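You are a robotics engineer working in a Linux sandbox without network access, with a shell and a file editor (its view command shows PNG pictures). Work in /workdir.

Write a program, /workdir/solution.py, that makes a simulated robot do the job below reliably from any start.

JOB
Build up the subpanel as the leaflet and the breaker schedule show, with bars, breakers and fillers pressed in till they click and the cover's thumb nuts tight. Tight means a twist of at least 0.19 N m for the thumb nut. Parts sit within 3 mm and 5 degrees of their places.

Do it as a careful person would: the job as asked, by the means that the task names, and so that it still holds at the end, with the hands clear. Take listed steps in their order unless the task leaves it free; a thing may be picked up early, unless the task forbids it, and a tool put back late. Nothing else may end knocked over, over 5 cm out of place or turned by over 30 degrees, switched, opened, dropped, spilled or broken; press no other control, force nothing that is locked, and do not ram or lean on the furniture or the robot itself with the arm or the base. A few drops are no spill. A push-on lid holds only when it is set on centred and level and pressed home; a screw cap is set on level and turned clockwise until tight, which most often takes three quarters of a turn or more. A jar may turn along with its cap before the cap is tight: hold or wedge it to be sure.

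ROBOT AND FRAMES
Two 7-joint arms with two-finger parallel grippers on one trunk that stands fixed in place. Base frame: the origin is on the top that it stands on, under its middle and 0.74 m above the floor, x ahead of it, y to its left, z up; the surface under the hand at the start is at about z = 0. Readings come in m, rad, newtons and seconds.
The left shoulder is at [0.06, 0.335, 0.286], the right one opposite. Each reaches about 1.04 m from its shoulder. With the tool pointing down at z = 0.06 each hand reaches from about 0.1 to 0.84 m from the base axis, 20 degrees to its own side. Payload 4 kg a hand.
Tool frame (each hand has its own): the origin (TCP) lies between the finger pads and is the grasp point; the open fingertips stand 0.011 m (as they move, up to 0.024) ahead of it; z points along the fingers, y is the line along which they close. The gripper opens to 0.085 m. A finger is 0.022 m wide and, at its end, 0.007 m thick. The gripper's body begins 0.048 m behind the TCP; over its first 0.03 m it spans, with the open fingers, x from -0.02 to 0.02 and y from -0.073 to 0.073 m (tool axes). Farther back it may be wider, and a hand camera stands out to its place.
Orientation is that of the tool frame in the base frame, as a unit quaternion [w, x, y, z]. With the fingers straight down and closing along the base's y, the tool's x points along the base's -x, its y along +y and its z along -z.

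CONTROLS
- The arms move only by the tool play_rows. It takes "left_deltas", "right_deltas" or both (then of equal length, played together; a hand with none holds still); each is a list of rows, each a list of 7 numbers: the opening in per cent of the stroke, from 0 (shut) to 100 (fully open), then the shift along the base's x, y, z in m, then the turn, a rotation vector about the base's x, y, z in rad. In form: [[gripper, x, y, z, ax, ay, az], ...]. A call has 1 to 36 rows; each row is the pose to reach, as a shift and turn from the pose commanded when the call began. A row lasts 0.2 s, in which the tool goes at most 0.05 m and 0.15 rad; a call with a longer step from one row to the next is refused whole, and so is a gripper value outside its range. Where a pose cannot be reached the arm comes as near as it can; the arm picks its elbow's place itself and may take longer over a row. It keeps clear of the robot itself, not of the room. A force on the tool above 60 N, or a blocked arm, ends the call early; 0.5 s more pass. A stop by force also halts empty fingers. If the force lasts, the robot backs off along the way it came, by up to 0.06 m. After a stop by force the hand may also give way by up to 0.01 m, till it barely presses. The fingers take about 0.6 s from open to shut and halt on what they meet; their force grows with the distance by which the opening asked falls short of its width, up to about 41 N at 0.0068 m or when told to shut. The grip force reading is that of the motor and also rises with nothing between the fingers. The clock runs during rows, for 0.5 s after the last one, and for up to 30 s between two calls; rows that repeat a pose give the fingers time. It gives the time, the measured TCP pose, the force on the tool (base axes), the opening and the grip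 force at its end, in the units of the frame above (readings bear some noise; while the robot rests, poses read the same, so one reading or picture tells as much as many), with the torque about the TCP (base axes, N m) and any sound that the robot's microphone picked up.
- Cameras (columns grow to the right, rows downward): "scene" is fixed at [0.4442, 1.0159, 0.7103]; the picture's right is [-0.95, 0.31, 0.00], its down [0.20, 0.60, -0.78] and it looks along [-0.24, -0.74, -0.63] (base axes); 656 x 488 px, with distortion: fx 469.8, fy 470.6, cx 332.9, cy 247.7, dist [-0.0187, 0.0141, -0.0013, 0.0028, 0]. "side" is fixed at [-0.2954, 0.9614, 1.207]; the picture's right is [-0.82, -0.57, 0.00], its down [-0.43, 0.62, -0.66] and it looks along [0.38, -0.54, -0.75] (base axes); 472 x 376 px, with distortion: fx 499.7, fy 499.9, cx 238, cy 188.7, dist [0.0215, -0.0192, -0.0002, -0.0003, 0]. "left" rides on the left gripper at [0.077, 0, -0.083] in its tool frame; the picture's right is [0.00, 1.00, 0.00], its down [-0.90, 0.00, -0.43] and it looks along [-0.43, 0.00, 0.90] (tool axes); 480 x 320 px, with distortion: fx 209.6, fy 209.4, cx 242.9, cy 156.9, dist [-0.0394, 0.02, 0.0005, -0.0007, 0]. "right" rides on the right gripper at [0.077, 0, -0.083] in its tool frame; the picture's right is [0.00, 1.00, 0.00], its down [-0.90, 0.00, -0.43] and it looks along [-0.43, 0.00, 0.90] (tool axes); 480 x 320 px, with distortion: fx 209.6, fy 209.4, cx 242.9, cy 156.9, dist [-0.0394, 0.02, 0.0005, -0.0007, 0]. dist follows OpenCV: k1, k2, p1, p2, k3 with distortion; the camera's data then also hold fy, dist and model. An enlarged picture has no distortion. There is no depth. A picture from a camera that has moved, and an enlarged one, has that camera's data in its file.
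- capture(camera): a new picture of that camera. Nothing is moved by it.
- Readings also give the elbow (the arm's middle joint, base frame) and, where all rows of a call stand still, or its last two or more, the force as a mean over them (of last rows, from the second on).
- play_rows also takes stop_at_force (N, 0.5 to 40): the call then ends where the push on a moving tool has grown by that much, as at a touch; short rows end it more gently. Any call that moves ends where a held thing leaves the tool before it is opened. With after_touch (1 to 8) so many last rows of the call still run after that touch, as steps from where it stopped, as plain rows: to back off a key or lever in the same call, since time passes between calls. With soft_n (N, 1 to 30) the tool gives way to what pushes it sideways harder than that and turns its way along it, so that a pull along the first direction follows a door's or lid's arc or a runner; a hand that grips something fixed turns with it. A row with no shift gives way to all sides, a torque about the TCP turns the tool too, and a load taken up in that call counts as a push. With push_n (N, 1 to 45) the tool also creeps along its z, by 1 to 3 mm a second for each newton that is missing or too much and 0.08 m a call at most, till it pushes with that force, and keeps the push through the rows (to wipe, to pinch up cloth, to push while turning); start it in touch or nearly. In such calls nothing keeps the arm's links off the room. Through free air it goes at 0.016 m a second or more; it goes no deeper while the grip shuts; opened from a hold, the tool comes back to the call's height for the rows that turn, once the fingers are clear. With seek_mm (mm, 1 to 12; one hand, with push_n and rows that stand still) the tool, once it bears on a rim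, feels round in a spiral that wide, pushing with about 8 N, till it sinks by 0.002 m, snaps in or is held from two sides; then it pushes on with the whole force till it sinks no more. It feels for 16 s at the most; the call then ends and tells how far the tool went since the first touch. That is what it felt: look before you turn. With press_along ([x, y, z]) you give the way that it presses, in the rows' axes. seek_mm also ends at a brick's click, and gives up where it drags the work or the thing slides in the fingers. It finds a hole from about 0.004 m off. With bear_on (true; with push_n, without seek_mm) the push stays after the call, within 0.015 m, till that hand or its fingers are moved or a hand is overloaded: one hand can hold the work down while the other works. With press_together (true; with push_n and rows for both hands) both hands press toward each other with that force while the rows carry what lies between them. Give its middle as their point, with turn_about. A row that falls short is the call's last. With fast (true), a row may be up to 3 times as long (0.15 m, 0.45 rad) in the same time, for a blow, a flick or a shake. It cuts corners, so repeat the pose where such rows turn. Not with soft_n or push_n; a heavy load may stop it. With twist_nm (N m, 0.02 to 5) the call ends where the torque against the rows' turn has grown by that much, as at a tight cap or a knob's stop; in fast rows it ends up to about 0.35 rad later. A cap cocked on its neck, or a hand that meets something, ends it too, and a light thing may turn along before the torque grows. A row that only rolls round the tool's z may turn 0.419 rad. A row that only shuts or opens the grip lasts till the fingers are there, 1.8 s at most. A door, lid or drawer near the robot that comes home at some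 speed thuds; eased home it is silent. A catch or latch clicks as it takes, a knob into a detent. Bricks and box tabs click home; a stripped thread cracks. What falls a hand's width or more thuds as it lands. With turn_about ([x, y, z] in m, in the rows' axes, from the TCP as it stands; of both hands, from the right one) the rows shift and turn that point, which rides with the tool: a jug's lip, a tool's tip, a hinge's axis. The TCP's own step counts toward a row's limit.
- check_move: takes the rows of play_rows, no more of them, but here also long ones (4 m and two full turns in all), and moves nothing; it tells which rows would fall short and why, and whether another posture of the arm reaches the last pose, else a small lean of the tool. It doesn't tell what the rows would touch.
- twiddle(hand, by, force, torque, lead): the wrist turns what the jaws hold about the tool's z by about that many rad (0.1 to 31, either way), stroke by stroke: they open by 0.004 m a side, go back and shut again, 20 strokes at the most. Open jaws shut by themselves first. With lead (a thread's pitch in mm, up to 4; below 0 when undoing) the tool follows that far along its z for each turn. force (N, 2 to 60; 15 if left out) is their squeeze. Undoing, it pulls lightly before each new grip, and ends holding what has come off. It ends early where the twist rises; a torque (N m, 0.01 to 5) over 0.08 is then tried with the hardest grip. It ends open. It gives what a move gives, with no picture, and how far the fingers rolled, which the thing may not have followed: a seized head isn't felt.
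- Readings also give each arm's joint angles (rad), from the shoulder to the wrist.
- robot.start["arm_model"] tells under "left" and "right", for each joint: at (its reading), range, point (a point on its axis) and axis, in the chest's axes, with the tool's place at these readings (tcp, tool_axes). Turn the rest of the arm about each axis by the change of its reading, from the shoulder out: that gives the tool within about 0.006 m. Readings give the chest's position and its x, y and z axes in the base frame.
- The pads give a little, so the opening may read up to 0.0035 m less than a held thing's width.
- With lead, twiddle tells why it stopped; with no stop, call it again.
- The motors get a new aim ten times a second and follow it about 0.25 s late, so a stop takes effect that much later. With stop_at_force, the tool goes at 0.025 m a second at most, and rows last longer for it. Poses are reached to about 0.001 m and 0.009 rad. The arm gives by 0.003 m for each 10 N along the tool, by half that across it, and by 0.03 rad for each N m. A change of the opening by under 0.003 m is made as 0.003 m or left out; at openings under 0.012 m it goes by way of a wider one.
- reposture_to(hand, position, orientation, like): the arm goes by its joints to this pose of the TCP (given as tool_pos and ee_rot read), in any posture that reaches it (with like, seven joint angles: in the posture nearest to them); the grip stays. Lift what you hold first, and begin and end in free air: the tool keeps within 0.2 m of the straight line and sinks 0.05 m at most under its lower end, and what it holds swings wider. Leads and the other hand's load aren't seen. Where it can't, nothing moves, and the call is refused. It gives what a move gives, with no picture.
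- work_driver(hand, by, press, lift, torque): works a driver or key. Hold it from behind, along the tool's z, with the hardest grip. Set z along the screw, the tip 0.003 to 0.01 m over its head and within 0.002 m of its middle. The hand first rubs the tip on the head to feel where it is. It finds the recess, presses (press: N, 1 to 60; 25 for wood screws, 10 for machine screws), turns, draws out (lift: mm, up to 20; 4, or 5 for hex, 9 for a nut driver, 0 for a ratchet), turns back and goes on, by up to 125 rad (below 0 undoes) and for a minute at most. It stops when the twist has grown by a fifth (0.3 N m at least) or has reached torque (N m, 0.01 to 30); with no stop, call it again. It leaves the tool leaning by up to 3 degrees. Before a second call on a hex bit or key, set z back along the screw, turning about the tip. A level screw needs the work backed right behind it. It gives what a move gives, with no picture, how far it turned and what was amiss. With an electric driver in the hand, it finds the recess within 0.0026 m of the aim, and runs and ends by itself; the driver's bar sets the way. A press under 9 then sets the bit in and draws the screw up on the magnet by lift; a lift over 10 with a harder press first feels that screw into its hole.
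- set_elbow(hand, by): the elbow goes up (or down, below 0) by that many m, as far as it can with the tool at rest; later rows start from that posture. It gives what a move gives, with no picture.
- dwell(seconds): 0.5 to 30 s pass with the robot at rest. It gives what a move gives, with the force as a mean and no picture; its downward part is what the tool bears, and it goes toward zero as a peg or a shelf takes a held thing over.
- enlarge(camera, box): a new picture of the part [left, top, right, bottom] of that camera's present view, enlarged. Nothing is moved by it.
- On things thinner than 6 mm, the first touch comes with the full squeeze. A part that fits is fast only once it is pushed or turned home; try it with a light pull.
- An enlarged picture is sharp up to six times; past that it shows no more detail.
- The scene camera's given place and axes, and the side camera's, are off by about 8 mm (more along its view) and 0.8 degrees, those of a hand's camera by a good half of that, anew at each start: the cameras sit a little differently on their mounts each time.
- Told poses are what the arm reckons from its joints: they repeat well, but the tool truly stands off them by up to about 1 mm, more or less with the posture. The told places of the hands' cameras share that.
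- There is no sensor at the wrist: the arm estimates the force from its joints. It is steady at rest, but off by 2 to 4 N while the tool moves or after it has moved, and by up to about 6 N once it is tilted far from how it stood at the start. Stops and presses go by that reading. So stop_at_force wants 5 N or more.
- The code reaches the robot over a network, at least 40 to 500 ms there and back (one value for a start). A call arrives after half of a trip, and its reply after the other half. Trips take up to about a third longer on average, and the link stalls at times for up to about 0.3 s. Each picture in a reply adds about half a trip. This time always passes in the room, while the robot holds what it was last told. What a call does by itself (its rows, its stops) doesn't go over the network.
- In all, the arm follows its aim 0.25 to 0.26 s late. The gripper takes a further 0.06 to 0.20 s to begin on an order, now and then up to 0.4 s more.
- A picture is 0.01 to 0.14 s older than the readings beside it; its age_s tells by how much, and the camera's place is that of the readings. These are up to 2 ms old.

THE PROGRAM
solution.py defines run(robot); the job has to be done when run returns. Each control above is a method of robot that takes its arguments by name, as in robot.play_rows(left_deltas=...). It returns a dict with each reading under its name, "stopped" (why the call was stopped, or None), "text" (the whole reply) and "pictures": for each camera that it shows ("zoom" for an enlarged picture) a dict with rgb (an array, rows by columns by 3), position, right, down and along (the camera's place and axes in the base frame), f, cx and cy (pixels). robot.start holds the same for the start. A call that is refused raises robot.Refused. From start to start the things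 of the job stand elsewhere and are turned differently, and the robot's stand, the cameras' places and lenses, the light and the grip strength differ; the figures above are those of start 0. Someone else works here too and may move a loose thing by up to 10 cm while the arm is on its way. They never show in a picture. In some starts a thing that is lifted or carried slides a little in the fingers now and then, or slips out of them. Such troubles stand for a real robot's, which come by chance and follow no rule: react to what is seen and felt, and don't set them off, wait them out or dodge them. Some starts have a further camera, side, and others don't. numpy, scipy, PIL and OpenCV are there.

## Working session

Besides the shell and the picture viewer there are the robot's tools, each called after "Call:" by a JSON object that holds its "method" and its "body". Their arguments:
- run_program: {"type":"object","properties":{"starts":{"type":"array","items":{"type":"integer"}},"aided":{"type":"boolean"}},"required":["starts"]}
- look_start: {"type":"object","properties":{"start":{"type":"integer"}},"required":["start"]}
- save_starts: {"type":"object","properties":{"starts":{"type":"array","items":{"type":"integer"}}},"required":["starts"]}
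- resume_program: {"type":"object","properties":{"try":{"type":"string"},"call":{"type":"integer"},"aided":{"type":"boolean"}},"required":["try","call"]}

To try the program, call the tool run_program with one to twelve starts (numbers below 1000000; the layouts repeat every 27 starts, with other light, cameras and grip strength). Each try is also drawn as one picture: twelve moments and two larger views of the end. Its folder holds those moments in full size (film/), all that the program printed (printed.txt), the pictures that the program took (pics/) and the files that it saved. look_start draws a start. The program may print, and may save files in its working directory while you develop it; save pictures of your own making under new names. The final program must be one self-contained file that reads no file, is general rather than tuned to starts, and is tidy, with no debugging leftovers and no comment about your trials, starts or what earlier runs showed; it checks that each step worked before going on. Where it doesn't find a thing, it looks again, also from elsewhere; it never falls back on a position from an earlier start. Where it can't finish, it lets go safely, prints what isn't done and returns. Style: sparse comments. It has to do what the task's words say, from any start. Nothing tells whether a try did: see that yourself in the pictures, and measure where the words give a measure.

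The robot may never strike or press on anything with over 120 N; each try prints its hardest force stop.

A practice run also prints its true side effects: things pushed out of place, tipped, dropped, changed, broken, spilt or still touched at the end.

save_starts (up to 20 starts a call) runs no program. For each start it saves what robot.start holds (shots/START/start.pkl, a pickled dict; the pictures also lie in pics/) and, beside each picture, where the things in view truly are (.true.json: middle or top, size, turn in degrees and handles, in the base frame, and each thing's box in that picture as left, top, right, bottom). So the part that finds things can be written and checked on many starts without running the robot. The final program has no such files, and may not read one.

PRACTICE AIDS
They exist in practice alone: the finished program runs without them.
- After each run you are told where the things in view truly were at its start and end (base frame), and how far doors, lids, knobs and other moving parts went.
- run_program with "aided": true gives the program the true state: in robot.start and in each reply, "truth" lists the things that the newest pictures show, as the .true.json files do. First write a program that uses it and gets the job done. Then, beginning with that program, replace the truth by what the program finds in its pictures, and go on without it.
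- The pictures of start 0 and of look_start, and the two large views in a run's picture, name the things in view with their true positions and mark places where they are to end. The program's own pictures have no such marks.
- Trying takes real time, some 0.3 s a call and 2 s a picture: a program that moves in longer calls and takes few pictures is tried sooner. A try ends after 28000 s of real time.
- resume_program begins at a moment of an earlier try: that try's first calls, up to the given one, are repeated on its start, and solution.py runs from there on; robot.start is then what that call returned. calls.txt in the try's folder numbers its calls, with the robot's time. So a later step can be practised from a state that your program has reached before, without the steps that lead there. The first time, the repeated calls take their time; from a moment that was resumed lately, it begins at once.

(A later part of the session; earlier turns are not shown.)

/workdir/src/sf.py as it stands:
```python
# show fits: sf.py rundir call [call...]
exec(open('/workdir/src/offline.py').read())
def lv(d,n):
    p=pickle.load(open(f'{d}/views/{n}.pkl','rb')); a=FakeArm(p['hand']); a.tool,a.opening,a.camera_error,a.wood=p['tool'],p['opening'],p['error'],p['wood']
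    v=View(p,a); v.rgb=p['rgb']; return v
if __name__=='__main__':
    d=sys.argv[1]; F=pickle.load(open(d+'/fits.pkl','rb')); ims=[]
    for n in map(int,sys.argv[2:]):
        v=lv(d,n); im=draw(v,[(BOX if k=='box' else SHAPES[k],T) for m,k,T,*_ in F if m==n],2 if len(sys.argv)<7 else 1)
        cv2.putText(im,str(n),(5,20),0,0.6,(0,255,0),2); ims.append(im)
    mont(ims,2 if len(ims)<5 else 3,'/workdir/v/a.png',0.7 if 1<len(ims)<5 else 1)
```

```bash
cd /workdir && cat parts/50_hands* parts/60_work*
```

```text
# ---------------------------------------------------------------- moving about and looking

BOX_SEEN = (0.002, 0.002, 0.001, 0.002, 0.002, 0.005)
BOX_LOST = (0.01, 0.01, 0.002, 0.002, 0.002, 0.05)


class Cell:
    """Both arms at the table."""

    def __init__(self, robot):
        readings = dict(robot.start)
        self.arms = [Arm(robot, name, readings) for name in ('left', 'right')]
        self.table = Table(self.arms)
        self.needed = Counter(name for name, _ in STEPS)
        self.barred, self.backdrops = [], {}

    def other(self, arm):
        return self.arms[arm is self.arms[0]]

    def move(self, arm, path, pace=0.045, **options):
        start = arm.tool[:3, 3]
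        reply = arm.follow(path, pace, **options)
        if arm.load and arm.opening < arm.load.width - 0.0045:
            name, arm.load, back = arm.load.part.name, None, start - arm.tool[:3, 3]
            raise Trouble(f'the {name} slipped out of the fingers',
                          arm.tool[:3, 3] + back * 0.1 / max(0.15, np.linalg.norm(back)))
        if reply['stopped'] and not options.keys() & {'stop_at_force', 'push_n', 'twist_nm'}:
            raise Trouble(f'the {arm.name} arm was stopped: {reply["stopped"]}', arm.tool[:3, 3])
        return reply

    def lowest_gap(self, arm, path, heights):
        hand = hand_shape(round(arm.grip / MM) if arm.load is None else round(arm.load.width / MM))
        bodies = [(hand, np.eye(4))] + ([(arm.load.part.shape, arm.load.pose)] if arm.load else [])
        return min(clearance(heights, shape, T @ place) for T in path for shape, place in bodies)

    def route(self, arm, goal):
        """Up, across above all that stands in the way, and down to goal."""
        start, heights = arm.tool, cv2.dilate(self.table.heights(), disc(4))
        swing = np.mean([arm.posture(T)[0] for T in (start, goal)])
        for detour, rise in itertools.product((None, 0.4, 0.3), np.arange(0, 0.21, 0.03)):
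            level = min(start[2, 3], goal[2, 3]) + rise
            stops = [shifted(T, max(0, level - T[2, 3]) * Z) for T in (start, goal)]
            if detour:
                stops.insert(1, pose(tool_axes(swing + np.pi), arm.shoulder * (1, 1, 0) + detour * heading(swing)
                                     + max(level, 0.2) * Z))
            across = arm.arc(stops)
            if self.lowest_gap(arm, stops[:1] + across, heights) > 0.012:
                return stops[:1] + across + [goal]
        stops = [shifted(T, max(0, 0.25 - T[2, 3]) * Z) for T in (start, goal)]
        return stops[:1] + arm.arc(stops) + [goal]

    def travel(self, arm, goal, alone=True):
        if alone:
            self.park(self.other(arm))
        path = self.route(arm, goal)
        if arm.is_twisted():
            self.move(arm, [shifted(arm.tool, max(0, 0.24 - arm.tool[2, 3]) * Z)])
            arm.reposture(shifted(goal, max(0, 0.24 - goal[2, 3]) * Z))
            path = [goal]
        self.move(arm, path)
        if arm.is_twisted() or not arm.is_at(goal):
            self.move(arm, [shifted(arm.tool, max(0, 0.24 - arm.tool[2, 3]) * Z)])
            arm.reposture(shifted(goal, max(0, 0.24 - goal[2, 3]) * Z))
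            self.move(arm, [goal])
        return arm.is_at(goal)

    def park(self, arm):
        if not arm.parked:
            place = arm.shoulder * (1, 1, 0) + 0.33 * heading(arm.side * 80 * DEG) + 0.3 * Z
            poses = [pose(tool_axes(yaw * DEG), place) for yaw in range(0, 360, 30)]
            roll = np.clip(arm.posture(arm.tool)[6], -1.5, 1.5)
            self.travel(arm, min(poses, key=lambda T: abs(arm.posture(T)[6] - roll)), alone=False)
            arm.parked = True

    def view_from(self, arm, T):
        """The wide view from T, or None where the arm does not get there."""
        try:
            if self.travel(arm, T):
                if arm.grip < STROKE:
                    arm.set_grip(STROKE)
                return arm.picture()
        except Trouble as trouble:
            print('Trouble:', trouble)

    def look(self, arm, target, yaw, distance=0.42, lean=0.75):
        """A wide view of target with the camera on the side yaw, or None where the arm cannot take one."""
        for tilt in np.arange(0, lean, 8 * DEG):
            poses = [viewpoint(target, tool_axes(yaw, tilt, toward * DEG), distance) for toward in range(0, 360, 30)]
            poses = [T for T in poses if arm.slack(T) > 0.2 and np.hypot(*(T[:3, 3] - arm.shoulder)[:2]) > 0.24]
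            for T in sorted(poses, key=lambda T: -arm.slack(T)):
                if is_aloft(T):
                    return self.view_from(arm, T)

    def survey(self, number):
        """Views of the whole table, each arm its own side up to the table's end; each number gives other ones."""
        views, twist = [], number * 40 * DEG
        for arm, ys in zip(self.arms, (np.arange(0, 0.7, 0.2), np.arange(-0.2, -1.1, -0.2))):
            own, covered = [], []
            for y in ys - arm.side * 0.1 * (number % 2):
                own.append(self.look(arm, np.array([0.11, y, 0]), twist - arm.side * 90 * DEG))
                covered.append(y)
                if own[-1]:
                    arm.wood = wood_tone(own[-1:]) if arm.wood is None else arm.wood
                    beyond = np.array([(x, y + arm.side * 0.1, 0) for x in np.linspace(0, 0.3, 30)])
                    if sample(own[-1].foreground, own[-1].project(beyond)).mean() > 0.95:
                        break
            own += [self.look(arm, np.array([0.46, y, 0]), twist + arm.side * 90 * DEG) for y in covered[::-1]]
            own = [view for view in own if view]
            arm.wood = wood_tone(own)
            views += own
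        return views

    def get_bearings(self):
        for arm in self.arms:
            x, _, z = arm.tool[:3, 3]
            arm.follow([shifted(arm.tool, (min(0, 0.43 - x), 0, 0.33 - z))])
        views = self.survey(0) + self.survey(1)
        box = find_box(views)
        if box is None:
            views += self.survey(2)
            box = find_box(views)
        if box is None:
            raise Trouble('the box was not found')
        self.table.box, shots = box, []
        for arm in self.arms[::-1]:
            poses = orbit(arm, apply(box, BOX.centre), (18, 32, 46), (0.31, 0.4), 6)
            shots += filter(None, [self.view_from(arm, T) for T in poses])
            arm.box = calibrate(arm, [view for view in shots if view.arm is arm], box)
        way_round = max((np.eye(4), pose(turn(np.pi * Z))), key=lambda T: sum(
            fit(BOX, view.arm.box @ T, [view], BOX_SEEN, 0.002).evidence for view in shots))
        for arm in self.arms:
            arm.box = arm.box @ way_round
        self.table.box = min(self.arms, key=lambda arm: np.linalg.norm(arm.shoulder - arm.box[:3, 3])).box
        self.table.parts = find_parts(views, USUAL_RESTS, self.table.area, self.table.things(), self.needed,
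                                      self.table.is_credible)
        self.table.map_clutter(views)
        self.table.mark_out()
        for part in self.table.parts:
            if part.kind == 'cover':
                self.remember('cover', part.shape, part.pose)

    def missing(self):
        return self.needed - Counter(part.name for part in self.table.parts)

    def take_stock(self, views, place=None):
        """Brings the table up to date where the views show it; views of one place count only for clear cases."""
        table = self.table
        for part in list(table.parts):
            if not part.fallen and any(view.shows(apply(part.pose, part.shape.corners), 20).all() for view in views):
                seen = confirm(part.kind, part.pose, views, table.things([part]), part.name)
                if seen.score < min(part.score, SURE) - 0.3:
                    table.parts.remove(part)
        table.parts += find_parts(views, USUAL_RESTS + ODD_RESTS, table.area, table.things(), self.missing(),
                                  lambda part: (place is None or part.score > FAIR) and table.is_credible(part),
                                  10 if place is None else 1)
        table.map_clutter(views, place)

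    def arm_for(self, place):
        return min(self.arms, key=lambda arm: abs(np.linalg.norm((place - arm.shoulder)[:2]) - 0.35))

    def look_around(self, place):
        """Looks at a place from several sides, till no part is missing."""
        place, views = np.r_[np.clip(place[0], 0.08, 0.5), place[1], 0], []
        for yaws in ((-90, 90), (0, 180)):
            views += filter(None, [self.look(self.arm_for(place), place, yaw * DEG) for yaw in yaws])
            if views:
                self.take_stock(views, place)
                if not self.missing():
                    break

    def remember(self, name, shape, T):
        """Takes the picture against which a part that falls into the box or onto the cover will show."""
        self.backdrops.pop(name, None)
        for arm, yaw in itertools.product(sorted(self.arms, key=lambda arm: arm.parked), (np.pi, 0, np.pi / 2)):
            view = self.look(arm, apply(T, shape.centre), yaw, 0.36, 0.2)
            if view:
                self.backdrops[name] = view, (shape, T)
                break

    def search_on(self, name):
        """Looks for missing parts where the box or the cover has changed."""
        before, thing = self.backdrops.get(name, (None, None))
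        view = before and self.view_from(before.arm, before.tool)
        if view:
            changed = changes(before, view) * view.silhouette([thing], 15) * (self.table.unexplained(view) > 0.55)
            if changed.sum() > 60:
                mask = cv2.dilate(cv2.morphologyEx(changed, cv2.MORPH_CLOSE, disc(15)), disc(8))
                height = apply(thing[1], thing[0].centre)[2]
                density = cv2.GaussianBlur(view.on_plane(changed, height, 0), (0, 0), 12)
                place = TABLE.point(*np.argwhere(density > 0.5 * density.max()).mean(0)) + height * Z
                self.search(before.arm, place, 0.05, [view], [mask])

    def search_oddities(self):
        for place in self.table.oddities()[:3]:
            self.search(self.arm_for(place), place, 0.04)

    def search(self, arm, place, margin, views=(), masks=()):
        """Looks for missing parts in any pose within margin of place; into the box only with a mask for it."""
        table = self.table
        for name in self.missing():
            shape = SHAPES[KINDS[name]]
            area = TABLE.paint([drum(margin + shape.radius, 0, 1, *place[:2])]) & table.area
            area[cv2.erode(table.familiar.astype(np.uint8), disc(6)) > 0] = 0
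            if not masks:
                TABLE.paint([apply(table.box, BOX.corners)], 0, area)
            shots = [arm.close_up(shape, pose(p=place - shape.centre), margin)
                     for T in orbit(arm, place, (14, 26), (0.28, 0.34), 5) if self.travel(arm, T)]
            part = shots and find_fallen(name, [*views, *shots], [*masks, *map(table.unexplained, shots)], table, area)
            if part:
                table.parts.append(part)
                table.map_clutter(shots, place)
# ---------------------------------------------------------------- handling parts

Load = namedtuple('Load', 'part pose width origin')
GRIPPED = (0.0008, 0.0006, 0.0008, 0.004, 0.008, 0.015)
FALLEN = (0.002, 0.002, 0.001, 0.02, 0.02, 0.03)
SLIDES = np.array([(0, 0, z) for z in (0, 3, 6, 9, 12, -3)] + [(-4, 0, 0), (4, 0, 0)]) * MM
BACK = pose(p=-0.08 * Z)


class Handler(Cell):
    """Picking parts up, setting them down and passing them on."""

    def reach(self, arm, T, height=HOVER):
        """Goes to that height over T, in a posture from which the arm can come down to it."""
        if not (self.travel(arm, shifted(T, height * Z)) and arm.can_follow([T])):
            self.barred.append((arm, T))
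            raise Trouble(f'a pose is out of the {arm.name} arm\'s reach')

    def feel(self, arm, path, pace=0.005):
        """Follows the path slowly; tells whether it got to the end without a touch."""
        return not self.move(arm, path, pace, stop_at_force=10)['stopped']

    def rise(self, arm, by=HOVER):
        self.move(arm, [shifted(arm.tool, by * Z)], 0.025)

    def sight(self, arm, part):
        """Takes a close look at the part, which may also tell its rating or which end is which."""
        shape, others = part.shape, self.table.things([part])
        view, blockers = arm.close_up(shape, part.pose, 0.02), neighbours(shape, part.pose, others)
        spread, reach = (FALLEN, 0.003) if part.fallen else (on_table(part.kind, part.pose), 0.014)
        found = first = refit(shape, part.pose, view, spread, spread, reach, blockers)
        if part.kind in ('entry', 'nut') and abs(part.pose[2, 2]) > 0.9:
            flipped = nudged(found.pose, np.r_[0, 0, 0, np.pi * found.pose[:3, 1]], apply(found.pose, shape.centre))
            found = likeliest(found, fit(shape, flipped, [view], spread, 0.002, blockers=blockers))
        if part.fallen:
            seen, least = Part(part.kind, part.name, found.pose, found.support), 0.6 * part.score
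        else:
            name = None if part.kind in BREAKERS and part.pose[2, 2] > 0.97 else part.name
            seen, least = confirm(part.kind, found.pose, [view], others, name), LIKELY
        if seen.score < least:
            self.table.forget(part)
            raise Trouble(f'the {part.name} is not where it was', part.centre)
        mistaken = seen.name != part.name or found is not first
        part.name, part.pose, part.score = seen.name, seen.pose, max(part.score, seen.score)
        if mistaken:
            raise Trouble('it is not as it seemed from afar')

    def close(self, arm, part, grasp, origin):
        """Shuts the fingers, which centres the part between them; tells whether they hold it."""
        off = inverse(part.pose @ grasp.skew @ grasp.tool) @ arm.tool
        held = inverse(grasp.tool @ pose(turn(turn_of(off[:3, :3]) * Y), off[:3, 3] * (1, 0, 1)))
        opening = arm.grip
        arm.set_grip(0)
        if -0.0045 < arm.opening - grasp.width < 0.002:
            arm.load = Load(part, held, grasp.width, origin)
        else:
            arm.set_grip(opening)
        return arm.load is not None

    def let_go(self, arm):
        load, arm.load = arm.load, None
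        arm.set_grip(load.width + RELEASE)

    def pick(self, arm, part, grasp):
        arm.grip = min(STROKE, grasp.width + grasp.play)
        self.reach(arm, part.pose @ grasp.skew @ grasp.tool)
        self.sight(arm, part)
        tool = part.pose @ grasp.skew @ grasp.tool
        self.move(arm, [shifted(tool, HOVER * Z), shifted(tool, 0.07 * Z)], 0.02)
        if not (self.feel(arm, [tool]) and self.close(arm, part, grasp, None if part.fallen else part.pose)):
            self.barred.append((arm, tool))
            self.table.parts.remove(part)
            self.rise(arm)
            raise Trouble(f'the fingers missed the {part.name}', part.centre)
        self.table.parts.remove(part)
        points = apply(inverse(self.table.box) @ part.pose, part.shape.points)
        if self.table.built.hides(points[points[:, 2] > part.centre[2]], 10 * Z, 2 * MM).any():
            outward = unit((part.centre - self.table.box[:3, 3]) * (1, 1, 0))
            self.feel(arm, [shifted(arm.tool, (-0.012 if self.table.in_box(part.centre) else 0.01) * outward + MM * Z)])
        self.rise(arm)

    def drag(self, arm, part, grasp, goal):
        arm.grip, shift = 0, goal[:3, 3] - part.pose[:3, 3]
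        self.reach(arm, part.pose @ grasp.tool)
        self.sight(arm, part)
        tool = part.pose @ grasp.tool
        self.barred.append((arm, tool))
        self.move(arm, [shifted(tool, HOVER * Z), shifted(tool, 0.07 * Z)], 0.02)
        if self.feel(arm, [shifted(tool, 0.004 * Z)]):
            self.feel(arm, [tool], 0.002)
            self.move(arm, [shifted(arm.tool, shift)], 0.004, push_n=10, press_along=[0, 0, -1])
            part.pose, part.score, part.fallen = shifted(part.pose, shift), SURE, False
        self.rise(arm)

    def look_at_load(self, arm):
        """Finds how the part sits in the fingers, along which it may have slid; tells whether it was made out."""
        load, axes = arm.load, arm.tool[:3, :3]
        T = arm.tool @ load.pose
        view = arm.close_up(load.part.shape, T, 0.012)
        found = likeliest(*(fit(load.part.shape, shifted(T, axes @ slide), [view], GRIPPED, 0.0025, axes)
                            for slide in SLIDES))
        if found.support > 0.4:
            arm.load = load._replace(pose=inverse(arm.tool) @ found.pose)
        return found.support > 0.4

    def set_down(self, arm, goal):
        part = arm.load.part
        self.reach(arm, goal @ inverse(arm.load.pose))
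        leeway = 0.007 if self.look_at_load(arm) else 0.022
        tool = goal @ inverse(arm.load.pose)
        self.move(arm, [shifted(tool, HOVER * Z), shifted(tool, 0.07 * Z)], 0.02)
        if self.feel(arm, [shifted(tool, 0.003 * Z)]):
            self.feel(arm, [shifted(tool, -0.5 * MM * Z)], 0.002)
        if arm.tool[2, 3] > tool[2, 3] + leeway:
            TABLE.paint([apply(goal, part.shape.corners)], 0.04, self.table.clutter)
            arm.load = arm.load._replace(origin=None)
            self.rise(arm)
            raise Trouble(f'something is in the way of the {part.name}', goal[:3, 3])
        self.let_go(arm)
        part.pose, part.score, part.fallen = settled(part.kind, goal), SURE, False
        self.table.parts.append(part)
        self.rise(arm)

    def hand_over(self, giver, meeting, grasp):
        taker, part = self.other(giver), giver.load.part
        self.reach(giver, meeting @ inverse(giver.load.pose), 0)
        self.look_at_load(giver)
        part.pose = giver.tool @ giver.load.pose
        taker.grip = grasp.width + 0.016
        if not self.travel(taker, part.pose @ grasp.tool @ BACK, alone=False):
            raise Trouble('the hands cannot meet')
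        view = taker.close_up(part.shape, part.pose, 0.012)
        blockers = [(finger_shape(round(giver.opening / MM)), giver.tool)]
        part.pose = search_fit(part.shape, part.pose, view, (0.002,) * 3 + (0.01,) * 3, 0.008, blockers).pose
        tool = part.pose @ grasp.tool
        self.move(taker, [tool @ BACK, tool @ pose(p=-0.025 * Z)], 0.02)
        taken = self.feel(taker, [tool]) and self.close(taker, part, grasp, None)
        if taken:
            self.let_go(giver)
        empty = giver if taken else taker
        self.move(empty, [empty.tool @ BACK], 0.02)
        self.park(empty)
        if not taken:
            raise Trouble(f'the other hand missed the {part.name}')

    def put_down(self, arm):
        """Frees the hand: the part goes back to where it lay, or else to a free place."""
        part, held, width, goal = arm.load
        if goal is None:
            up = sides_up(part.kind, -held[2, :3])[0]
            landings = Planner(self, part).landings(arm, Grasp(inverse(held), width), up, arm.tool[:3, 3])
            goal = next(landings, (0, None))[1]
        if goal is None:
            raise Trouble(f'there is no room to put the {part.name} down')
        arm.load = arm.load._replace(origin=None)
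        self.set_down(arm, goal)
```

```bash
cd /workdir && cat parts/70_build*; cat src/dev_head.py src/full.py
```

```text
# ---------------------------------------------------------------- building up

TIGHT, THREAD = 0.36, 1.0
# How far above its seat a part that has found its way in may come to rest.
REST_GAPS = {'single': 0.0035, 'double': 0.0035, 'bar': 0.0042, 'filler': 0.0048, 'entry': 0.003, 'cover': 0.0018,
             'nut': 0.0085}


class Builder(Handler):
    """Seating the parts, step by step."""

    def look_at_box(self, arm):
        blockers = [(arm.load.part.shape, arm.tool @ arm.load.pose)] if arm.load else []
        view = arm.picture((40, 0, 440, 267))
        found = refit(self.table.built, arm.box, view, BOX_SEEN, BOX_LOST, 0.012, blockers=blockers)
        arm.box = found.pose
        return found

    def clicked(self, arm):
        return 'snap' in arm.heard or 'click' in arm.heard

    def press(self, arm, force, **options):
        self.move(arm, [arm.tool], rest=8, push_n=force, press_along=[0, 0, -1], **options)

    def press_home(self, arm):
        """Presses until the click is heard."""
        for force in (35, 45):
            if not self.clicked(arm):
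                self.press(arm, force)
        return self.clicked(arm)

    def lower(self, arm, goal, seek):
        """Lines the held part up over its seat and lowers it; tells whether it went in."""
        kind = arm.load.part.kind
        height = max(HOVER - goal[2, 3], 0.045)
        self.reach(arm, arm.box @ goal @ inverse(arm.load.pose), height)
        self.look_at_load(arm)
        if kind != 'cover':
            self.look_at_box(arm)
        tool = self.target = arm.box @ goal @ inverse(arm.load.pose)
        aside = arm.box[:3, 0] * MM * (1 if kind in BREAKERS else np.sign(goal[0, 3]) * (kind == 'filler'))
        self.move(arm, [shifted(tool, height * Z + aside)], 0.02, rest=1)
        arm.heard = ''
        if self.feel(arm, [shifted(tool, 0.009 * Z + aside), shifted(tool, 0.007 * Z)]):
            self.feel(arm, [tool], 0.002)
        if seek and arm.tool[2, 3] - tool[2, 3] > REST_GAPS[kind]:
            self.press(arm, 10, seek_mm=4)
        return arm.tool[2, 3] - tool[2, 3] < REST_GAPS[kind]

    def tamp(self, part, seat):
        """Presses on the middle of a part in its seat, with the fingers shut."""
        for _, (arm, grasp, goal) in ranked(Planner(self, part, seat).ways_in(PRESSES[part.kind]))[:2]:
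            goal = inverse(self.table.box) @ goal
            arm.grip = 0
            self.reach(arm, arm.box @ goal @ grasp.tool, 0.06)
            self.look_at_box(arm)
            tool = arm.box @ goal @ grasp.tool
            self.move(arm, [shifted(tool, 0.06 * Z), shifted(tool, 0.03 * Z)], 0.02)
            arm.heard = ''
            self.feel(arm, [tool])
            home = self.press_home(arm)
            self.rise(arm, 0.06)
            if home:
                return True
        return False

    def screw_on(self, arm):
        """Turns the nut that stands on its stud till it is tight; one that does not run down is taken off again."""
        load, arm.load, start, turned = arm.load, None, arm.tool, 0
        # A leaning hand rolls askew to the nut, so it takes short strokes.
        leaning = start[2, 2] > -0.999
        for _ in range(100 if leaning else 7):
            reply = arm.call('twiddle', hand=arm.name, by=0.7 if leaning else 30, lead=THREAD, torque=TIGHT)
            turned += reply['fingers rolled']
            arm.set_grip(load.width + PLAY)
            if 'twist' in str(reply['stopped']) and 20 < turned < 60:
                return True
            if 'twist' in str(reply['stopped']) or 'hard' in str(reply['stopped']) or turned > 60:
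                break
            tool = shifted(start, -turned / (2 * np.pi) * THREAD * MM * Z)
            if leaning:
                self.feel(arm, [tool @ pose(turn(-0.35 * Z))], 0.02)
            else:
                self.rise(arm, 0.045)
                self.reach(arm, tool, 0.045)
                self.feel(arm, [tool])
        for _ in range(4):
            reply = arm.call('twiddle', hand=arm.name, by=-30, lead=-THREAD)
            if abs(arm.opening - load.width) < 0.0045:
                arm.load, arm.grip = load._replace(origin=None), 0
                break
            if reply['stopped']:
                break
        return False

    def seat(self, arm, goal):
        """Puts the held part into its seat and makes it fast; goal is that pose in the box."""
        part = arm.load.part
        for attempt in range(3):
            if self.lower(arm, goal, seek=attempt > 0):
                if part.kind == 'entry':
                    self.press(arm, 15)
                if part.kind in ('entry', 'cover', 'nut') or self.press_home(arm) or part.kind in PRESSES:
                    break
            if not self.feel(arm, [shifted(arm.tool, 0.03 * Z)]):
                break
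        else:
            raise Trouble(f'the {part.name} does not go into its seat')
        if part.kind == 'nut':
            fast = self.screw_on(arm)
        else:
            fast = part.kind not in PRESSES or self.clicked(arm)
            self.let_go(arm)
        self.rise(arm)
        if not fast and part.kind in PRESSES:
            fast = self.tamp(part, goal)
        if not fast or part.kind in ('entry', 'cover') and not self.inspect(arm, part, goal):
            raise Trouble(f'the {part.name} is not fast in its seat', apply(arm.box, goal[:3, 3]))
        self.table.built = self.table.built.joined(part.shape, goal)
        self.needed[part.name] -= 1

    def inspect(self, arm, part, goal):
        """Whether the part is seen in its seat."""
        T = arm.box @ goal
        view = arm.close_up(part.shape, T, 0.02)
        found = refit(part.shape, T, view, (0.001,) * 3 + (0.01,) * 3, (0.005,) * 3 + (0.1,) * 3, 0.008,
                      [(self.table.built, arm.box)])
        self.inspected = found
        return found.support > 0.4 and np.abs(apply(found.pose - T, part.shape.corners)).max() < 0.004

    def choose(self, name, seat):
        """The part to move next with its planner, what to do and how; a neighbour in the way goes first."""
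        parts = sorted((part for part in self.table.parts if part.name == name),
                       key=lambda part: np.linalg.norm(part.centre - self.table.box[:3, 3]) - (part.pose[2, 2] > 0.97)
                       - 2 * part.fallen)
        for part in parts:
            planner = Planner(self, part, seat)
            way = planner.next_move(part.pose)
            if way:
                return part, planner, *way
        for part in parts:
            jam = part.centre if Planner(self, part, seat).seatings else apply(self.table.box, seat[:3, 3])
            others = sorted((other for other in self.table.parts if other is not part and other.kind != 'cover'
                             and np.linalg.norm(other.centre - jam) < 0.25),
                            key=lambda other: np.linalg.norm(other.centre - jam))[:5]
            if others and Planner(self, part, seat, others).next_move(part.pose):
                count = next(k for k in range(1, 6) if Planner(self, part, seat, others[:k]).next_move(part.pose))
                for other in others[:count][::-1]:
                    planner = Planner(self, other)
                    way = planner.set_aside(other.pose, lambda T: np.linalg.norm(T[:3, 3] - jam) > 0.25)
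                    if way:
                        return other, planner, *way
        if not parts:
            raise Trouble(f'no {name} is seen')
        self.table.forget(parts[0])
        raise Trouble(f'there is no way to take the {name}', parts[0].centre)

    def bring(self, name, seat):
        """Moves a part of that name until it is fast in the seat."""
        for _ in range(9):
            part, planner, action, move = self.choose(name, seat)
            if action == 'drag':
                self.drag(move.arm, part, move.grasp, move.goal)
                continue
            if action == 'seat' and part.kind == 'cover':
                self.backdrops.pop('cover', None)
                self.reach(move.arm, move.goal @ move.grasp.tool, 0.045)
                self.look_at_box(move.arm)
            self.pick(move.arm, part, move.grasp)
            if action == 'pass':
                _, meeting, grasp = planner.meeting(move.arm, move.grasp)
                self.hand_over(move.arm, meeting, grasp)
                action, move = planner.after_pass(self.other(move.arm), grasp)
            if action == 'seat':
                self.seat(move.arm, inverse(self.table.box) @ move.goal)
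                return
            self.set_down(move.arm, move.goal)
        raise Trouble(f'the {name} does not get nearer to its seat')

    def free_hands(self):
        for arm, _ in itertools.product(self.arms, range(3)):
            try:
                if arm.load:
                    self.put_down(arm)
            except Trouble as trouble:
                print('Trouble:', trouble)

    def find_again(self, name, place, attempt):
        """Looks around place, in the box, on the cover, at what is new on the table, and last over all of it."""
        searches = [lambda: self.search_on('box'), lambda: self.search_on('cover'),
                    lambda: self.take_stock(self.survey(attempt + 2)), self.search_oddities]
        if place is not None:
            self.look_around(place)
            searches[2:2] = self.search_oddities, lambda: self.search(self.arm_for(place), place * (1, 1, 0), 0.1)
        for search in searches:
            if self.missing()[name]:
                search()

    def install(self, name, place):
        """One step of the leaflet, tried again after each trouble unless the same one keeps coming."""
        seat, troubles, look_at = pose(p=np.array(place) * MM), Counter(), None
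        self.remember('box', BOX, self.table.box)
        while troubles.total() < 14 and max(troubles.values(), default=0) < 5:
            try:
                self.find_again(name, look_at, troubles.total())
                self.bring(name, seat)
                return True
            except Trouble as trouble:
                print(f'Trouble with the {name}:', trouble)
                troubles[str(trouble)] += 1
                look_at = trouble.place
                self.free_hands()
        return False


def run(robot):
    builder, open_steps = Builder(robot), list(STEPS)
    try:
        builder.get_bearings()
        while open_steps and builder.install(*open_steps[0]):
            open_steps.pop(0)
    except (Trouble, robot.Refused) as trouble:
        print('Trouble:', trouble)
    try:
        builder.free_hands()
        for arm in builder.arms:
            builder.park(arm)
    except (Trouble, robot.Refused) as trouble:
        print('Trouble:', trouble)
    print('Not done: ' + ', '.join(name for name, _ in open_steps) if open_steps else 'The subpanel is built up.')


import pickle, time as _time, os as _os, sys as _sys, traceback as _tb
np.set_printoptions(precision=2, suppress=True, linewidth=200)
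class Recorder:
    def __init__(s, robot, first=0):
        s._r=robot; s.t0=_time.time(); s.start=robot.start; s.Refused=robot.Refused; s.log=[]; s.truth=robot.start.get('truth'); s.t_robot=0; s.n=first; s.trace=open('trace.txt','w',buffering=1)
        if not first: pickle.dump(robot.start,open('start.pkl','wb'))
    def note(s,*a): print('   ',*a,file=s.trace)
    def __getattr__(s,name):
        if name.startswith('_'): raise AttributeError(name)
        def f(**k):
            if _time.time()-s.t0>CAP: raise SystemExit('dev time cap')
            t=_time.time(); fr=_sys._getframe(1); stack=[]
            while fr and len(stack)<8:
                if fr.f_code.co_name not in ('call','follow','move','picture','wrapped','run','<module>','<listcomp>') and 'solution' in fr.f_code.co_filename: stack.append(fr.f_code.co_name)
                fr=fr.f_back
            try: r=getattr(s._r,name)(**k)
            except s.Refused as e:
                s.log.append((name,k,str(e))); print(s.n,name,'REFUSED',e,file=s.trace); raise
            s.t_robot+=_time.time()-t; s.n+=1
            if r.get('truth'): s.truth=r['truth']
            d=dict(r); d['pictures']={c:{a:b for a,b in p.items() if a!='rgb'} for c,p in r.get('pictures',{}).items()}; d['dt']=_time.time()-t; d['n']=s.n
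            s.log.append((name,k,d))
            h=k.get('hand') or k.get('camera') or ('left' if 'left_deltas' in k else 'right')
            line=f"{s.n} {r.get('time_s',0):.0f}s {name[:4]} {h[0]} {'<'.join(stack[:3])}"
            if h+'_tool_pos' in r and name!='enlarge':
                line+=f" p{(np.array(r[h+'_tool_pos'])*1000).round(1)} F{np.array(r[h+'_wrist_force']).round(0)} w{r[h+'_grip_width']*1000:.1f}"
            extra={a:b for a,b in r.items() if not a.startswith(('left_','right_','chest')) and a not in ('time_s','text','pictures','truth') and 'joints allow' not in a and b}
            print(line,extra or '',file=s.trace); return r
        return f
    def dump(s): pickle.dump(s.log,open('log.pkl','wb'))
_View=View
_os.makedirs('views',exist_ok=True)
class View(_View):
    def __init__(s,z,a):
        _View.__init__(s,z,a); s.d=dict(z,hand=a.name,tool=a.tool,opening=a.opening,call=a.robot.n,error=a.camera_error,wood=a.wood)
        pickle.dump(s.d,open(f'views/{a.robot.n}.pkl','wb')); s.n=a.robot.n; s.d=None
def upgrade(s):
    if not isinstance(s.planes,list): s.planes=np.split(s.planes,s.first[1:]); s.balls=np.array([ball(x) for x in s.solids])
def save_state(c,tag):
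    robot=c.arms[0].robot
    st=dict(n=robot.n,readings={k:v for k,v in c.arms[0].readings.items() if k.startswith(('left_','right_'))},
        arms=[{k:v for k,v in vars(a).items() if k not in('robot','readings','load')} for a in c.arms],
        table={k:v for k,v in vars(c.table).items() if k not in('parts','built','phantoms')},parts=[(p.kind,p.name,p.pose,p.score) for p in c.table.parts],
        built=vars(c.table.built),rest={k:v for k,v in vars(c).items() if k in ('needed','done')})
    st['table']['clutter']=st['table']['clutter'].astype(np.float16)
    import gzip
    pickle.dump(st,gzip.open(f'state_{tag}.pkl','wb',1)); robot.note('STATE',tag,'at call',robot.n)
def load_state(cls,robot,path):
    import gzip
    st=pickle.load(gzip.open(path,'rb')); c=cls.__new__(cls); c.arms=[]; c.barred=[]; c.backdrops={}
    robot=Recorder(robot,st['n']) if robot is not None else None
    for d in st['arms']:
        a=Arm.__new__(Arm); vars(a).update(d); a.robot=robot; a.readings=st['readings']; a.load=None; c.arms.append(a)
    c.table=Table.__new__(Table); vars(c.table).update(st['table']); c.table.clutter=c.table.clutter.astype(np.float32)
    c.table.posts=[(p[0],p[-1]) for p in c.table.posts]; c.table.phantoms=[]; c.table.familiar=getattr(c.table,"familiar",cv2.dilate(c.table.strange.astype(np.uint8),disc(5))>0); c.table.parts=[Part(*p) for p in st['parts']]; c.table.built=Shape.__new__(Shape); vars(c.table.built).update(st['built']); upgrade(c.table.built); vars(c).update(st['rest'])
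    return c,robot
def spy(cls,name,after):
    f=getattr(cls,name)
    def wrapped(s,*a,**k):
        before=dict(parts=list(s.table.parts),load=[x.load for x in s.arms],box=[x.box for x in s.arms],poses=[x.pose for x in a if isinstance(x,Part)])
        try: r=f(s,*a,**k)
        except Trouble as e: r=e
        try: after(s,a,r,before)
        except Exception as e: s.arms[0].robot.note('SPY ERROR',name,repr(e))
        if isinstance(r,Trouble): raise r
        return r
    setattr(cls,name,wrapped)
def dpose(A,B,R=np.eye(3)):
    s=step_between(A,B); return np.r_[s[:3]@R*1000,np.degrees(s[3:]@R)].round(1)
FITS=[]
NAMES={'cable entry':'entry','subpanel cover':'cover','double breaker':'double','single breaker':'single','neutral bar':'bar','ground bar':'bar','filler plate':'filler','thumb nut':'nut'}
def _rec(robot,kind,T,prior=None):
    FITS.append((robot.n,kind,T,prior,robot.truth)); pickle.dump(FITS,open('fits.pkl','wb'))
def _true(robot,kind,T):
    tr=robot.truth; tr=tr['things'] if isinstance(tr,dict) else tr or []
    c=apply(T,SHAPES[kind].centre); t=min((t for t in tr if NAMES.get(t['name'])==kind),key=lambda t:np.linalg.norm(c-t['centre']),default=None)
    return f"true-est {((t['centre']-c)*1000).round(1)} z{t['centre'][2]} tilt {t['tilt']} yaw {t['yaw']}" if t else ''
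def _load(s,a,r,b):
    arm=a[0]; i=s.arms.index(arm)
    if isinstance(r,Trouble): arm.robot.note('load lost',r); _rec(arm.robot,b['load'][i].part.kind,arm.tool@b['load'][i].pose); return
    T=arm.tool@arm.load.pose
    arm.robot.note('load moved',dpose(b['load'][i].pose,arm.load.pose),r,_true(arm.robot,arm.load.part.kind,T)); _rec(arm.robot,arm.load.part.kind,T,arm.tool@b['load'][i].pose)
def _box(s,a,r,b):
    arm=a[0]; i=s.arms.index(arm)
    if isinstance(r,Trouble): arm.robot.note('box lost',r); _rec(arm.robot,'box',arm.box); return
    arm.robot.note('box moved',dpose(b['box'][i],arm.box),'support %.2f'%r.support); _rec(arm.robot,'box',r.pose,b['box'][i])
def _sight(s,a,r,b):
    a[0].robot.note('sight',a[1].name,dpose(b['poses'][0],a[1].pose),r if isinstance(r,Trouble) else 'score %.2f'%a[1].score,_true(a[0].robot,a[1].kind,a[1].pose)); _rec(a[0].robot,a[1].kind,a[1].pose,b['poses'][0])
def _inspect(s,a,r,b):
    arm,part,goal=a[:3]; T=arm.box@goal
    if isinstance(r,Trouble): arm.robot.note('inspect',r); return
    ok,r=r,s.inspected; arm.robot.note('inspect',ok,part.name,dpose(T,r.pose),'support %.2f'%r.support,'| seat',_true(arm.robot,part.kind,T)); _rec(arm.robot,part.kind,r.pose,T)
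def _lower(s,a,r,b):
    a[0].robot.note('lower',r,'gap %.1f'%((a[0].tool-s.target)[2,3]*1000) if hasattr(s,'target') else '')
def _choose(s,a,r,b):
    s.arms[0].robot.note('choose',r if isinstance(r,Trouble) else (r[0].name,r[0].centre.round(3),r[2],r[3].arm.name))
def _stock(s,a,r,b):
    s.arms[0].robot.note('stock missing',dict(s.missing()),[(p.name[:2],*(p.centre*1000).round().astype(int).tolist(),float(round(p.score,2))) for p in s.table.parts if p not in b['parts']])
for _n,_f in dict(look_at_load=_load,look_at_box=_box,sight=_sight,inspect=_inspect,lower=_lower,choose=_choose,take_stock=_stock).items(): spy(Builder,_n,_f)
_ff=find_fallen
def find_fallen(name,views,masks,table,area):
    place=TABLE.point(*np.argwhere(area).mean(0))
    robot=views[0].arm.robot; t=_time.process_time(); part=_ff(name,views,masks,table,area)
    pickle.dump(dict(name=name,views=[v.n for v in views],ref=next((b[0].n for b in CELLS[0].backdrops.values() if np.abs(b[0].tool-views[0].tool).max()<0.015),None),place=place,box=table.box,built=vars(table.built),parts=[(p.kind,p.name,p.pose,p.score) for p in table.parts],found=part and (part.pose,part.score),truth=robot.truth),open(f'fallen_{robot.n}.pkl','wb'))
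    robot.note('fallen',name,'%.0fs'%(_time.process_time()-t),*((apply(inverse(table.box),part.centre)*1000,'up',part.pose[2,:3],'support %.2f'%part.score,_true(robot,part.kind,part.pose)) if part else ['not found']))
    if part: _rec(robot,part.kind,part.pose)
    return part
CELLS=[]
_print=print
def print(*a,**k):
    _print(*a,**k)
    if not k and ROBOT: ROBOT[0].note('PRINT',*a)
ROBOT=[]
_run=run
def run(robot):
    global Builder, STEPS
    t=_time.time(); B=Builder; first=0
    if RESUME:
        c,robot=load_state(B,robot,RESUME[0]); first=RESUME[1]; c.get_bearings=lambda: None
    else:
        robot=Recorder(robot); c=B(robot)
    CELLS.append(c); ROBOT.append(robot); ALL=STEPS; STEPS=STEPS[first:LAST]; Builder=lambda robot: c; install=c.install
    def step(name,place):
        k=ALL.index((name,place)); save_state(c,k); robot.note('STEP',k,name); return install(name,place)
    c.install=step
    import cProfile,pstats; prof=cProfile.Profile() if PROFILE else None
    if DROPS: inject(c,robot)
    try: prof.runcall(_run,robot) if prof else _run(robot)
    finally:
        if prof: prof.dump_stats('prof.bin')
        robot.note('cpu',round(_time.process_time()))
        robot.dump(); robot.note('real',round(_time.time()-t),round(robot.t_robot))

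def inject(c,robot):
    """Dev only: lets go of the part on its way over the box, once in each of the steps in DROPS."""
    rng=np.random.default_rng(int(abs(c.arms[0].readings['left_tool_pos'][0])*1e5)+SEED); lower=c.lower; install=c.install; todo=[]
    def step(name,place):
        k=_ALL.index((name,place)); todo[:]=[k] if k in DROPS else []
        done=install(name,place); robot.note('RESULT',k,name,done); _print('RESULT',k,name,done)
        if not done:
            c.needed[name]-=1
            for p in [p for p in c.table.parts if p.fallen]: c.table.parts.remove(p); c.table.built=c.table.built.joined(p.shape,inverse(c.table.box)@p.pose)
        return True
    def drop(arm,goal,seek):
        if not todo: return lower(arm,goal,seek)
        todo.clear(); c.park(c.other(arm))
        T=shifted(arm.box@goal@inverse(arm.load.pose),max(HOVER-goal[2,3],0.045)*Z)
        poses=arm.spaced(c.route(arm,T),0.045); margin=0.1 if arm.load.part.kind=='cover' else 0.01
        ks=[k for k,P in enumerate(poses[:-1]) if c.table.in_box(P[:3,3],margin) and k>0] or [len(poses)-2]
        k=rng.choice(ks); poses=poses[:k+2]; start=arm.tool[:3,3]
        if len(poses)>36: arm.follow(poses[:-20],0.045); poses=poses[-20:]
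        rows=arm.rows(poses); name=arm.load.part.name; arm.grip=min(STROKE,arm.load.width+0.02); arm.load=None
        for r in rows[-2:]: r[0]=100*arm.grip/STROKE
        arm.call('play_rows',**{arm.name+'_deltas':rows}); back=start-arm.tool[:3,3]
        raise Trouble(f'the {name} DROPPED',arm.tool[:3,3]+back*0.03/max(0.15,np.linalg.norm(back)))
    c.install=step; c.lower=drop
_ALL=list(STEPS)
if globals().get('UNDO'):
    _call=Arm.call; _once=[1]
    def _fake(s,control,**k):
        r=_call(s,control,**k)
        if control=='twiddle' and _once: _once.clear(); r=dict(r,stopped='twist (FAKE)')
        return r
    Arm.call=_fake
```

```bash
cd /workdir && cat g.sh tr.sh src/vw.py; ./g.sh 030_start100 1,70; cat layouts.txt | head -40
```

```text
#!/bin/bash
grep -E "choose|PRINT|stock|sight |fallen|STEP|RESULT|inspect |lower F" /workdir/runs/$1/trace.txt | grep -v " enla " | sed -n "${2:-1,60}p" | sed 's/  */ /g; s/array(//; s/Trouble with the [^:]*://' | cut -c1-${3:-170}
#!/bin/bash
# tr.sh run pattern before after
grep -v "chec . can_follow\|enla . \|park<travel" /workdir/runs/$1/trace.txt | grep -m${5:-1} -B$3 -A$4 "$2" | sed "s/; the commanded pose.*//; s/{'stopped': .stopped in//; s/the force on the tool changed by as much as was asked/TOUCH/; s/  */ /g" | cut -c1-190
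import sys; args=sys.argv[1:]; sys.argv=sys.argv[:1]
exec(open('/workdir/src/sf.py').read().split("if __name__")[0])
d=glob.glob('/workdir/runs/'+args[0].replace('s','_start'))[0]; ims=[]; fg=args[1]=='fg'
for n in map(int,args[1+fg:]):
    v=lv(d,n); im=draw(v,[],1); cv2.putText(im,str(n),(5,20),0,0.6,(0,255,0),2); ims.append(im)
    if fg: ims.append(cv2.cvtColor((v.foreground*255).astype(np.uint8),cv2.COLOR_GRAY2BGR))
mont(ims,2 if len(ims)<5 else 4 if fg else 3,'/workdir/v/a.png',1)
 STEP 0 cable entry
 choose ('cable entry', [ 0.06, -0.51, 0.02]), 'set down', 'right')
 sight cable entry [-0.3 -0.4 -0.5 0.1 -0.1 -0.7] score 1.82 true-est [-0.2 0.9 0.6] z0.017 tilt 0 yaw 152.0
 choose ('cable entry', [ 0.1 , -0.65, 0.02]), 'seat', 'right')
 sight cable entry [-0.2 0. -0.1 -0. 0.1 -0.3] score 1.81 true-est [-0.8 1. 0.3] z0.017 tilt 0 yaw 150.0
 inspect True cable entry [ 0.2 -0.6 0.2 -0.2 0.2 0.1] support 0.84 | seat true-est [-0.2 0.9 0.1] z0.044 tilt 0 yaw -90.0
 STEP 1 cable entry
 choose ('cable entry', [ 0.25, -0.08, 0.02]), 'seat', 'right')
 sight cable entry [ 0.4 -0.2 -0. -0. 0. -0.5] score 1.81 true-est [-0.9 0.8 0.7] z0.017 tilt 0 yaw -106.0
 lower False gap 27.3
 inspect True cable entry [-0.5 -0.2 0. 0.2 -0.1 0. ] support 0.79 | seat true-est [-0.8 1.3 0.4] z0.044 tilt 0 yaw 90.0
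 STEP 2 neutral bar
 choose ('neutral bar', [ 0.1 , -0.16, 0.01]), 'pass', 'left')
 sight neutral bar [-0.4 2.4 0.2 0. 0. 0.1] score 1.69 true-est [ 0.2 -1.7 -0.1] z0.007 tilt 90 yaw -122.0
 STEP 3 ground bar
 choose ('15 A breaker', [ 0.44, -0.64, 0.01]), 'set down', 'right')
 sight 15 A breaker [ 0.1 1. 0.1 -0. -0. 0.6] score 1.45 true-est [-0. 0.9 -0.6] z0.012 tilt 90 yaw -16.0
 choose ('ground bar', [ 0.39, -0.64, 0.01]), 'drag', 'right')
 sight ground bar [0. 0. 0. 0. 0. 0.] the ground bar is not where it was true-est [0.2 1.2 0.1] z0.007 tilt 90 yaw 9.0
 PRINT  the ground bar is not where it was
 stock missing {'ground bar': 1} []
 stock missing {'ground bar': 1} []
 fallen ground bar 18s [110.42 118.54 14.48] up [ 0.42 -0.27 -0.87] support 0.68 true-est [ 4.2 0.4 -7.5] z0.007 tilt 90 yaw 9.0
 choose there is no way to take the ground bar
 PRINT  there is no way to take the ground bar
 stock missing {'ground bar': 1} []
 stock missing {'ground bar': 1} []
 fallen ground bar 18s not found
 fallen ground bar 16s not found
 fallen ground bar 14s [110.76 122.63 6.77] up [1. 0. 0.1] support 0.81 true-est [0.1 0.7 0.2] z0.007 tilt 90 yaw 9.0
 choose ('ground bar', [ 0.39, -0.64, 0.01]), 'set down', 'right')
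 sight ground bar [0. 0. 0. 0. 0. 0.] the ground bar is not where it was true-est [0.1 0.7 0.2] z0.007 tilt 90 yaw 9.0
 PRINT  the ground bar is not where it was
 stock missing {'ground bar': 1} []
 stock missing {'ground bar': 1} []
 fallen ground bar 17s not found
 fallen ground bar 13s [111.02 122.36 6.61] up [1. 0. 0.05] support 0.65 true-est [0.4 1. 0.4] z0.007 tilt 90 yaw 9.0
 choose ('ground bar', [ 0.39, -0.64, 0.01]), 'set down', 'right')
 sight ground bar [ 0.6 -0.1 0.2 0.2 0.4 0. ] score 0.65 true-est [-0.2 1. 0.3] z0.007 tilt 90 yaw 9.0
 PRINT  the fingers missed the ground bar
 stock missing {'ground bar': 1} []
 stock missing {} [('gr', 406, -637, 7, 1.39)]
 choose ('ground bar', [ 0.41, -0.64, 0.01]), 'pass', 'right')
 sight ground bar [-0.1 -0.5 0. -0.1 -0. -0.4] score 1.54 true-est [-0. 1.3 0.1] z0.007 tilt 90 yaw 21.0
 PRINT  the ground bar slipped out of the fingers
 stock missing {} [('gr', 442, -698, 7, 1.51)]
 choose ('ground bar', [ 0.44, -0.7 , 0.01]), 'pass', 'right')
 sight ground bar [-0.2 0.5 -0. 0. -0. -0. ] score 1.67 true-est [0.2 0.8 0.1] z0.007 tilt 90 yaw 15.0
 PRINT  the other hand missed the ground bar
 choose ('ground bar', [ 0.44, -0.7 , 0.01]), 'pass', 'right')
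 sight ground bar [ 1. -0.4 0.1 -0. -0. 1.2] score 1.65 true-est [ 0.3 1. -0.1] z0.007 tilt 90 yaw 16.0
 PRINT  the ground bar slipped out of the fingers
 stock missing {'ground bar': 1} []
 stock missing {'ground bar': 1} []
 fallen ground bar 19s not found
 fallen ground bar 20s [-259.42 145.55 10.5 ] up [-1. -0. 0.02] support 0.66 true-est [ 0.4 -0.5 -0.4] z0.01 tilt 90 yaw -138.0
 choose ('ground bar', [ 0.42, -0.27, 0.01]), 'pass', 'right')
 sight ground bar [ 1.4 -2.7 0.2 0.2 -0.3 -0. ] score 0.73 true-est [-1.1 2.2 -0.5] z0.01 tilt 90 yaw -138.0
 choose ('ground bar', [ 0.1 , -0.14, 0.01]), 'seat', 'right')
 sight ground bar [ 1.5 -1.2 -0.2 0. -0. 0.3] score 1.52 true-est [-1.5 1.2 0.5] z0.012 tilt 0 yaw -30.0
 STEP 4 60 A breaker
 choose ('60 A breaker', [ 0.4 , -0.76, 0.03]), 'set down', 'right')
 sight 60 A breaker [ 0.2 0.3 -0.5 0.1 -0. 0.3] score 1.63 true-est [0.2 1.5 0.6] z0.025 tilt 90 yaw -89.0
 choose ('60 A breaker', [ 0.39, -0.74, 0.04]), 'seat', 'right')
 sight 60 A breaker [ 0.7 -0.3 -0.6 -0. 0.1 0.1] score 1.56 true-est [-0.7 1.3 1.2] z0.036 tilt 0 yaw -150.0
 lower False gap 4.3
 STEP 5 15 A breaker
 choose ('15 A breaker', [ 0.1 , -0.65, 0.01]), 'set down', 'right')
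 sight 15 A breaker [ 0. -0.9 -0.3 -0.1 0. 0. ] score 1.75 true-est [-0.1 0.9 -0.2] z0.012 tilt 90 yaw 60.0
 choose ('15 A breaker', [ 0.39, -0.74, 0.04]), 'seat', 'right')
runs/011_start0 runs/021_start1 runs/019_start2 runs/011_start3 runs/012_start4 runs/012_start5 runs/019_start6 runs/012_start7 runs/012_start8 runs/012_start9 runs/012_start10 runs/019_start11 runs/019_start12 runs/012_start13
runs/020_start14 runs/020_start15 runs/020_start16 runs/020_start17 runs/021_start18 runs/021_start19 runs/020_start20 runs/020_start21 runs/021_start22 runs/021_start23 runs/021_start24 runs/021_start25 runs/021_start26
```

```bash
cd /workdir && grep -n -B1 "sight ground bar \[0. 0. 0. 0" runs/030_start100/trace.txt | cut -c1-150; grep -n -B6 -A6 "other hand missed" runs/030_start100/trace.txt | cut -c1-220; cat src/sf.py | head -60
```

```text
285-249 0s enla r close_up<sight<drag 
286:    sight ground bar [0. 0. 0. 0. 0. 0.] the ground bar is not where it was true-est [0.2 1.2 0.1] z0.007 tilt 90 yaw 9.0
--
379-330 0s enla r close_up<sight<pick 
380:    sight ground bar [0. 0. 0. 0. 0. 0.] the ground bar is not where it was true-est [0.1 0.7 0.2] z0.007 tilt 90 yaw 9.0
482-415 991s play l hand_over<bring<install p[387.4  35.7 179.9] F[ 1. -1.  1.] w23.6 
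483-416 993s play l feel<hand_over<bring p[387.2  20.  164. ] F[1. 5. 6.] w24.0 
484-417 994s play l set_grip<close<hand_over p[388.   21.8 162.8] F[0. 7. 2.] w0.0 
485-418 995s play l set_grip<close<hand_over p[387.1  19.3 163.4] F[1. 4. 5.] w25.6 
486-419 997s play l hand_over<bring<install p[385.7  74.4 218.9] F[-0. -2. -0.] w24.0 
487-420 1000s play l travel<park<hand_over p[122.5 684.5 299.7] F[ 1. -1. -0.] w24.0 
488:    PRINT Trouble with the ground bar: the other hand missed the ground bar
489-421 1008s play r travel<reach<set_down p[ 436.6 -673.7  126.3] F[-3.  1. -1.] w24.0 
490-422 0s chec r can_follow<reach<set_down 
491-423 0s enla r close_up<look_at_load<set_down 
492-    load moved [ 0.   1.3 -0.1  0.   0.1  0.9] True true-est [ 0.4  1.6 -7.3] z0.1 tilt 90 yaw -75.0
493-424 1010s play r set_down<put_down<free_hands p[ 436.6 -673.2   95.5] F[-3.  1. -1.] w24.0 
494-425 1013s play r feel<set_down<put_down p[ 435.6 -674.7   32.3] F[-3.  3.  4.] w24.0 
# show fits: sf.py rundir call [call...]
exec(open('/workdir/src/offline.py').read())
def lv(d,n):
    p=pickle.load(open(f'{d}/views/{n}.pkl','rb')); a=FakeArm(p['hand']); a.tool,a.opening,a.camera_error,a.wood=p['tool'],p['opening'],p['error'],p['wood']
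    v=View(p,a); v.rgb=p['rgb']; return v
if __name__=='__main__':
    d=sys.argv[1]; F=pickle.load(open(d+'/fits.pkl','rb')); ims=[]
    for n in map(int,sys.argv[2:]):
        v=lv(d,n); im=draw(v,[(BOX if k=='box' else SHAPES[k],T) for m,k,T,*_ in F if m==n],2 if len(sys.argv)<7 else 1)
        cv2.putText(im,str(n),(5,20),0,0.6,(0,255,0),2); ims.append(im)
    mont(ims,2 if len(ims)<5 else 3,'/workdir/v/a.png',0.7 if 1<len(ims)<5 else 1)
```

```bash
cd /workdir && grep -B8 -A1 "^415 " runs/030_start100/trace.txt | cut -c1-200; OMP_NUM_THREADS=1 python3 src/sf.py runs/030_start100 249 330 414 411
```

```text
408 976s play r set_grip<close<pick p[ 435.6 -674.6   27.6] F[-2.  2.  0.] w24.0 
409 977s play r rise<pick<bring p[ 435.3 -675.1  127.8] F[-2.  3. -2.] w24.0 
410 985s play r travel<reach<hand_over p[336.  -13.7 155.5] F[-4.  2. -4.] w24.0 
411 0s chec r can_follow<reach<hand_over 
412 0s enla r close_up<look_at_load<hand_over 
    load moved [-0.4 -1.3 -0.5 -0.   0.2  0.1] True true-est [-1.4  4.1 -2.9] z0.138 tilt 45 yaw -80.0
413 989s play l travel<hand_over<bring p[383.1  75.7 217.6] F[-1. -1. -0.] w23.6 
414 0s enla l close_up<hand_over<bring 
415 991s play l hand_over<bring<install p[387.4  35.7 179.9] F[ 1. -1.  1.] w23.6 
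416 993s play l feel<hand_over<bring p[387.2  20.  164. ] F[1. 5. 6.] w24.0 Traceback (most recent call last):
  File "/workdir/src/sf.py", line 9, in <module>
    v=lv(d,n); im=draw(v,[(BOX if k=='box' else SHAPES[k],T) for m,k,T,*_ in F if m==n],2 if len(sys.argv)<7 else 1)
  File "/workdir/src/sf.py", line 4, in lv
    p=pickle.load(open(f'{d}/views/{n}.pkl','rb')); a=FakeArm(p['hand']); a.tool,a.opening,a.camera_error,a.wood=p['tool'],p['opening'],p['error'],p['wood']
                  ~~~~^^^^^^^^^^^^^^^^^^^^^^^^^^^
FileNotFoundError: [Errno 2] No such file or directory: 'runs/030_start100/views/411.pkl'
```

```bash
cd /workdir && OMP_NUM_THREADS=1 python3 src/sf.py runs/030_start100 249 330 414 412
```

```text
(no output)
```

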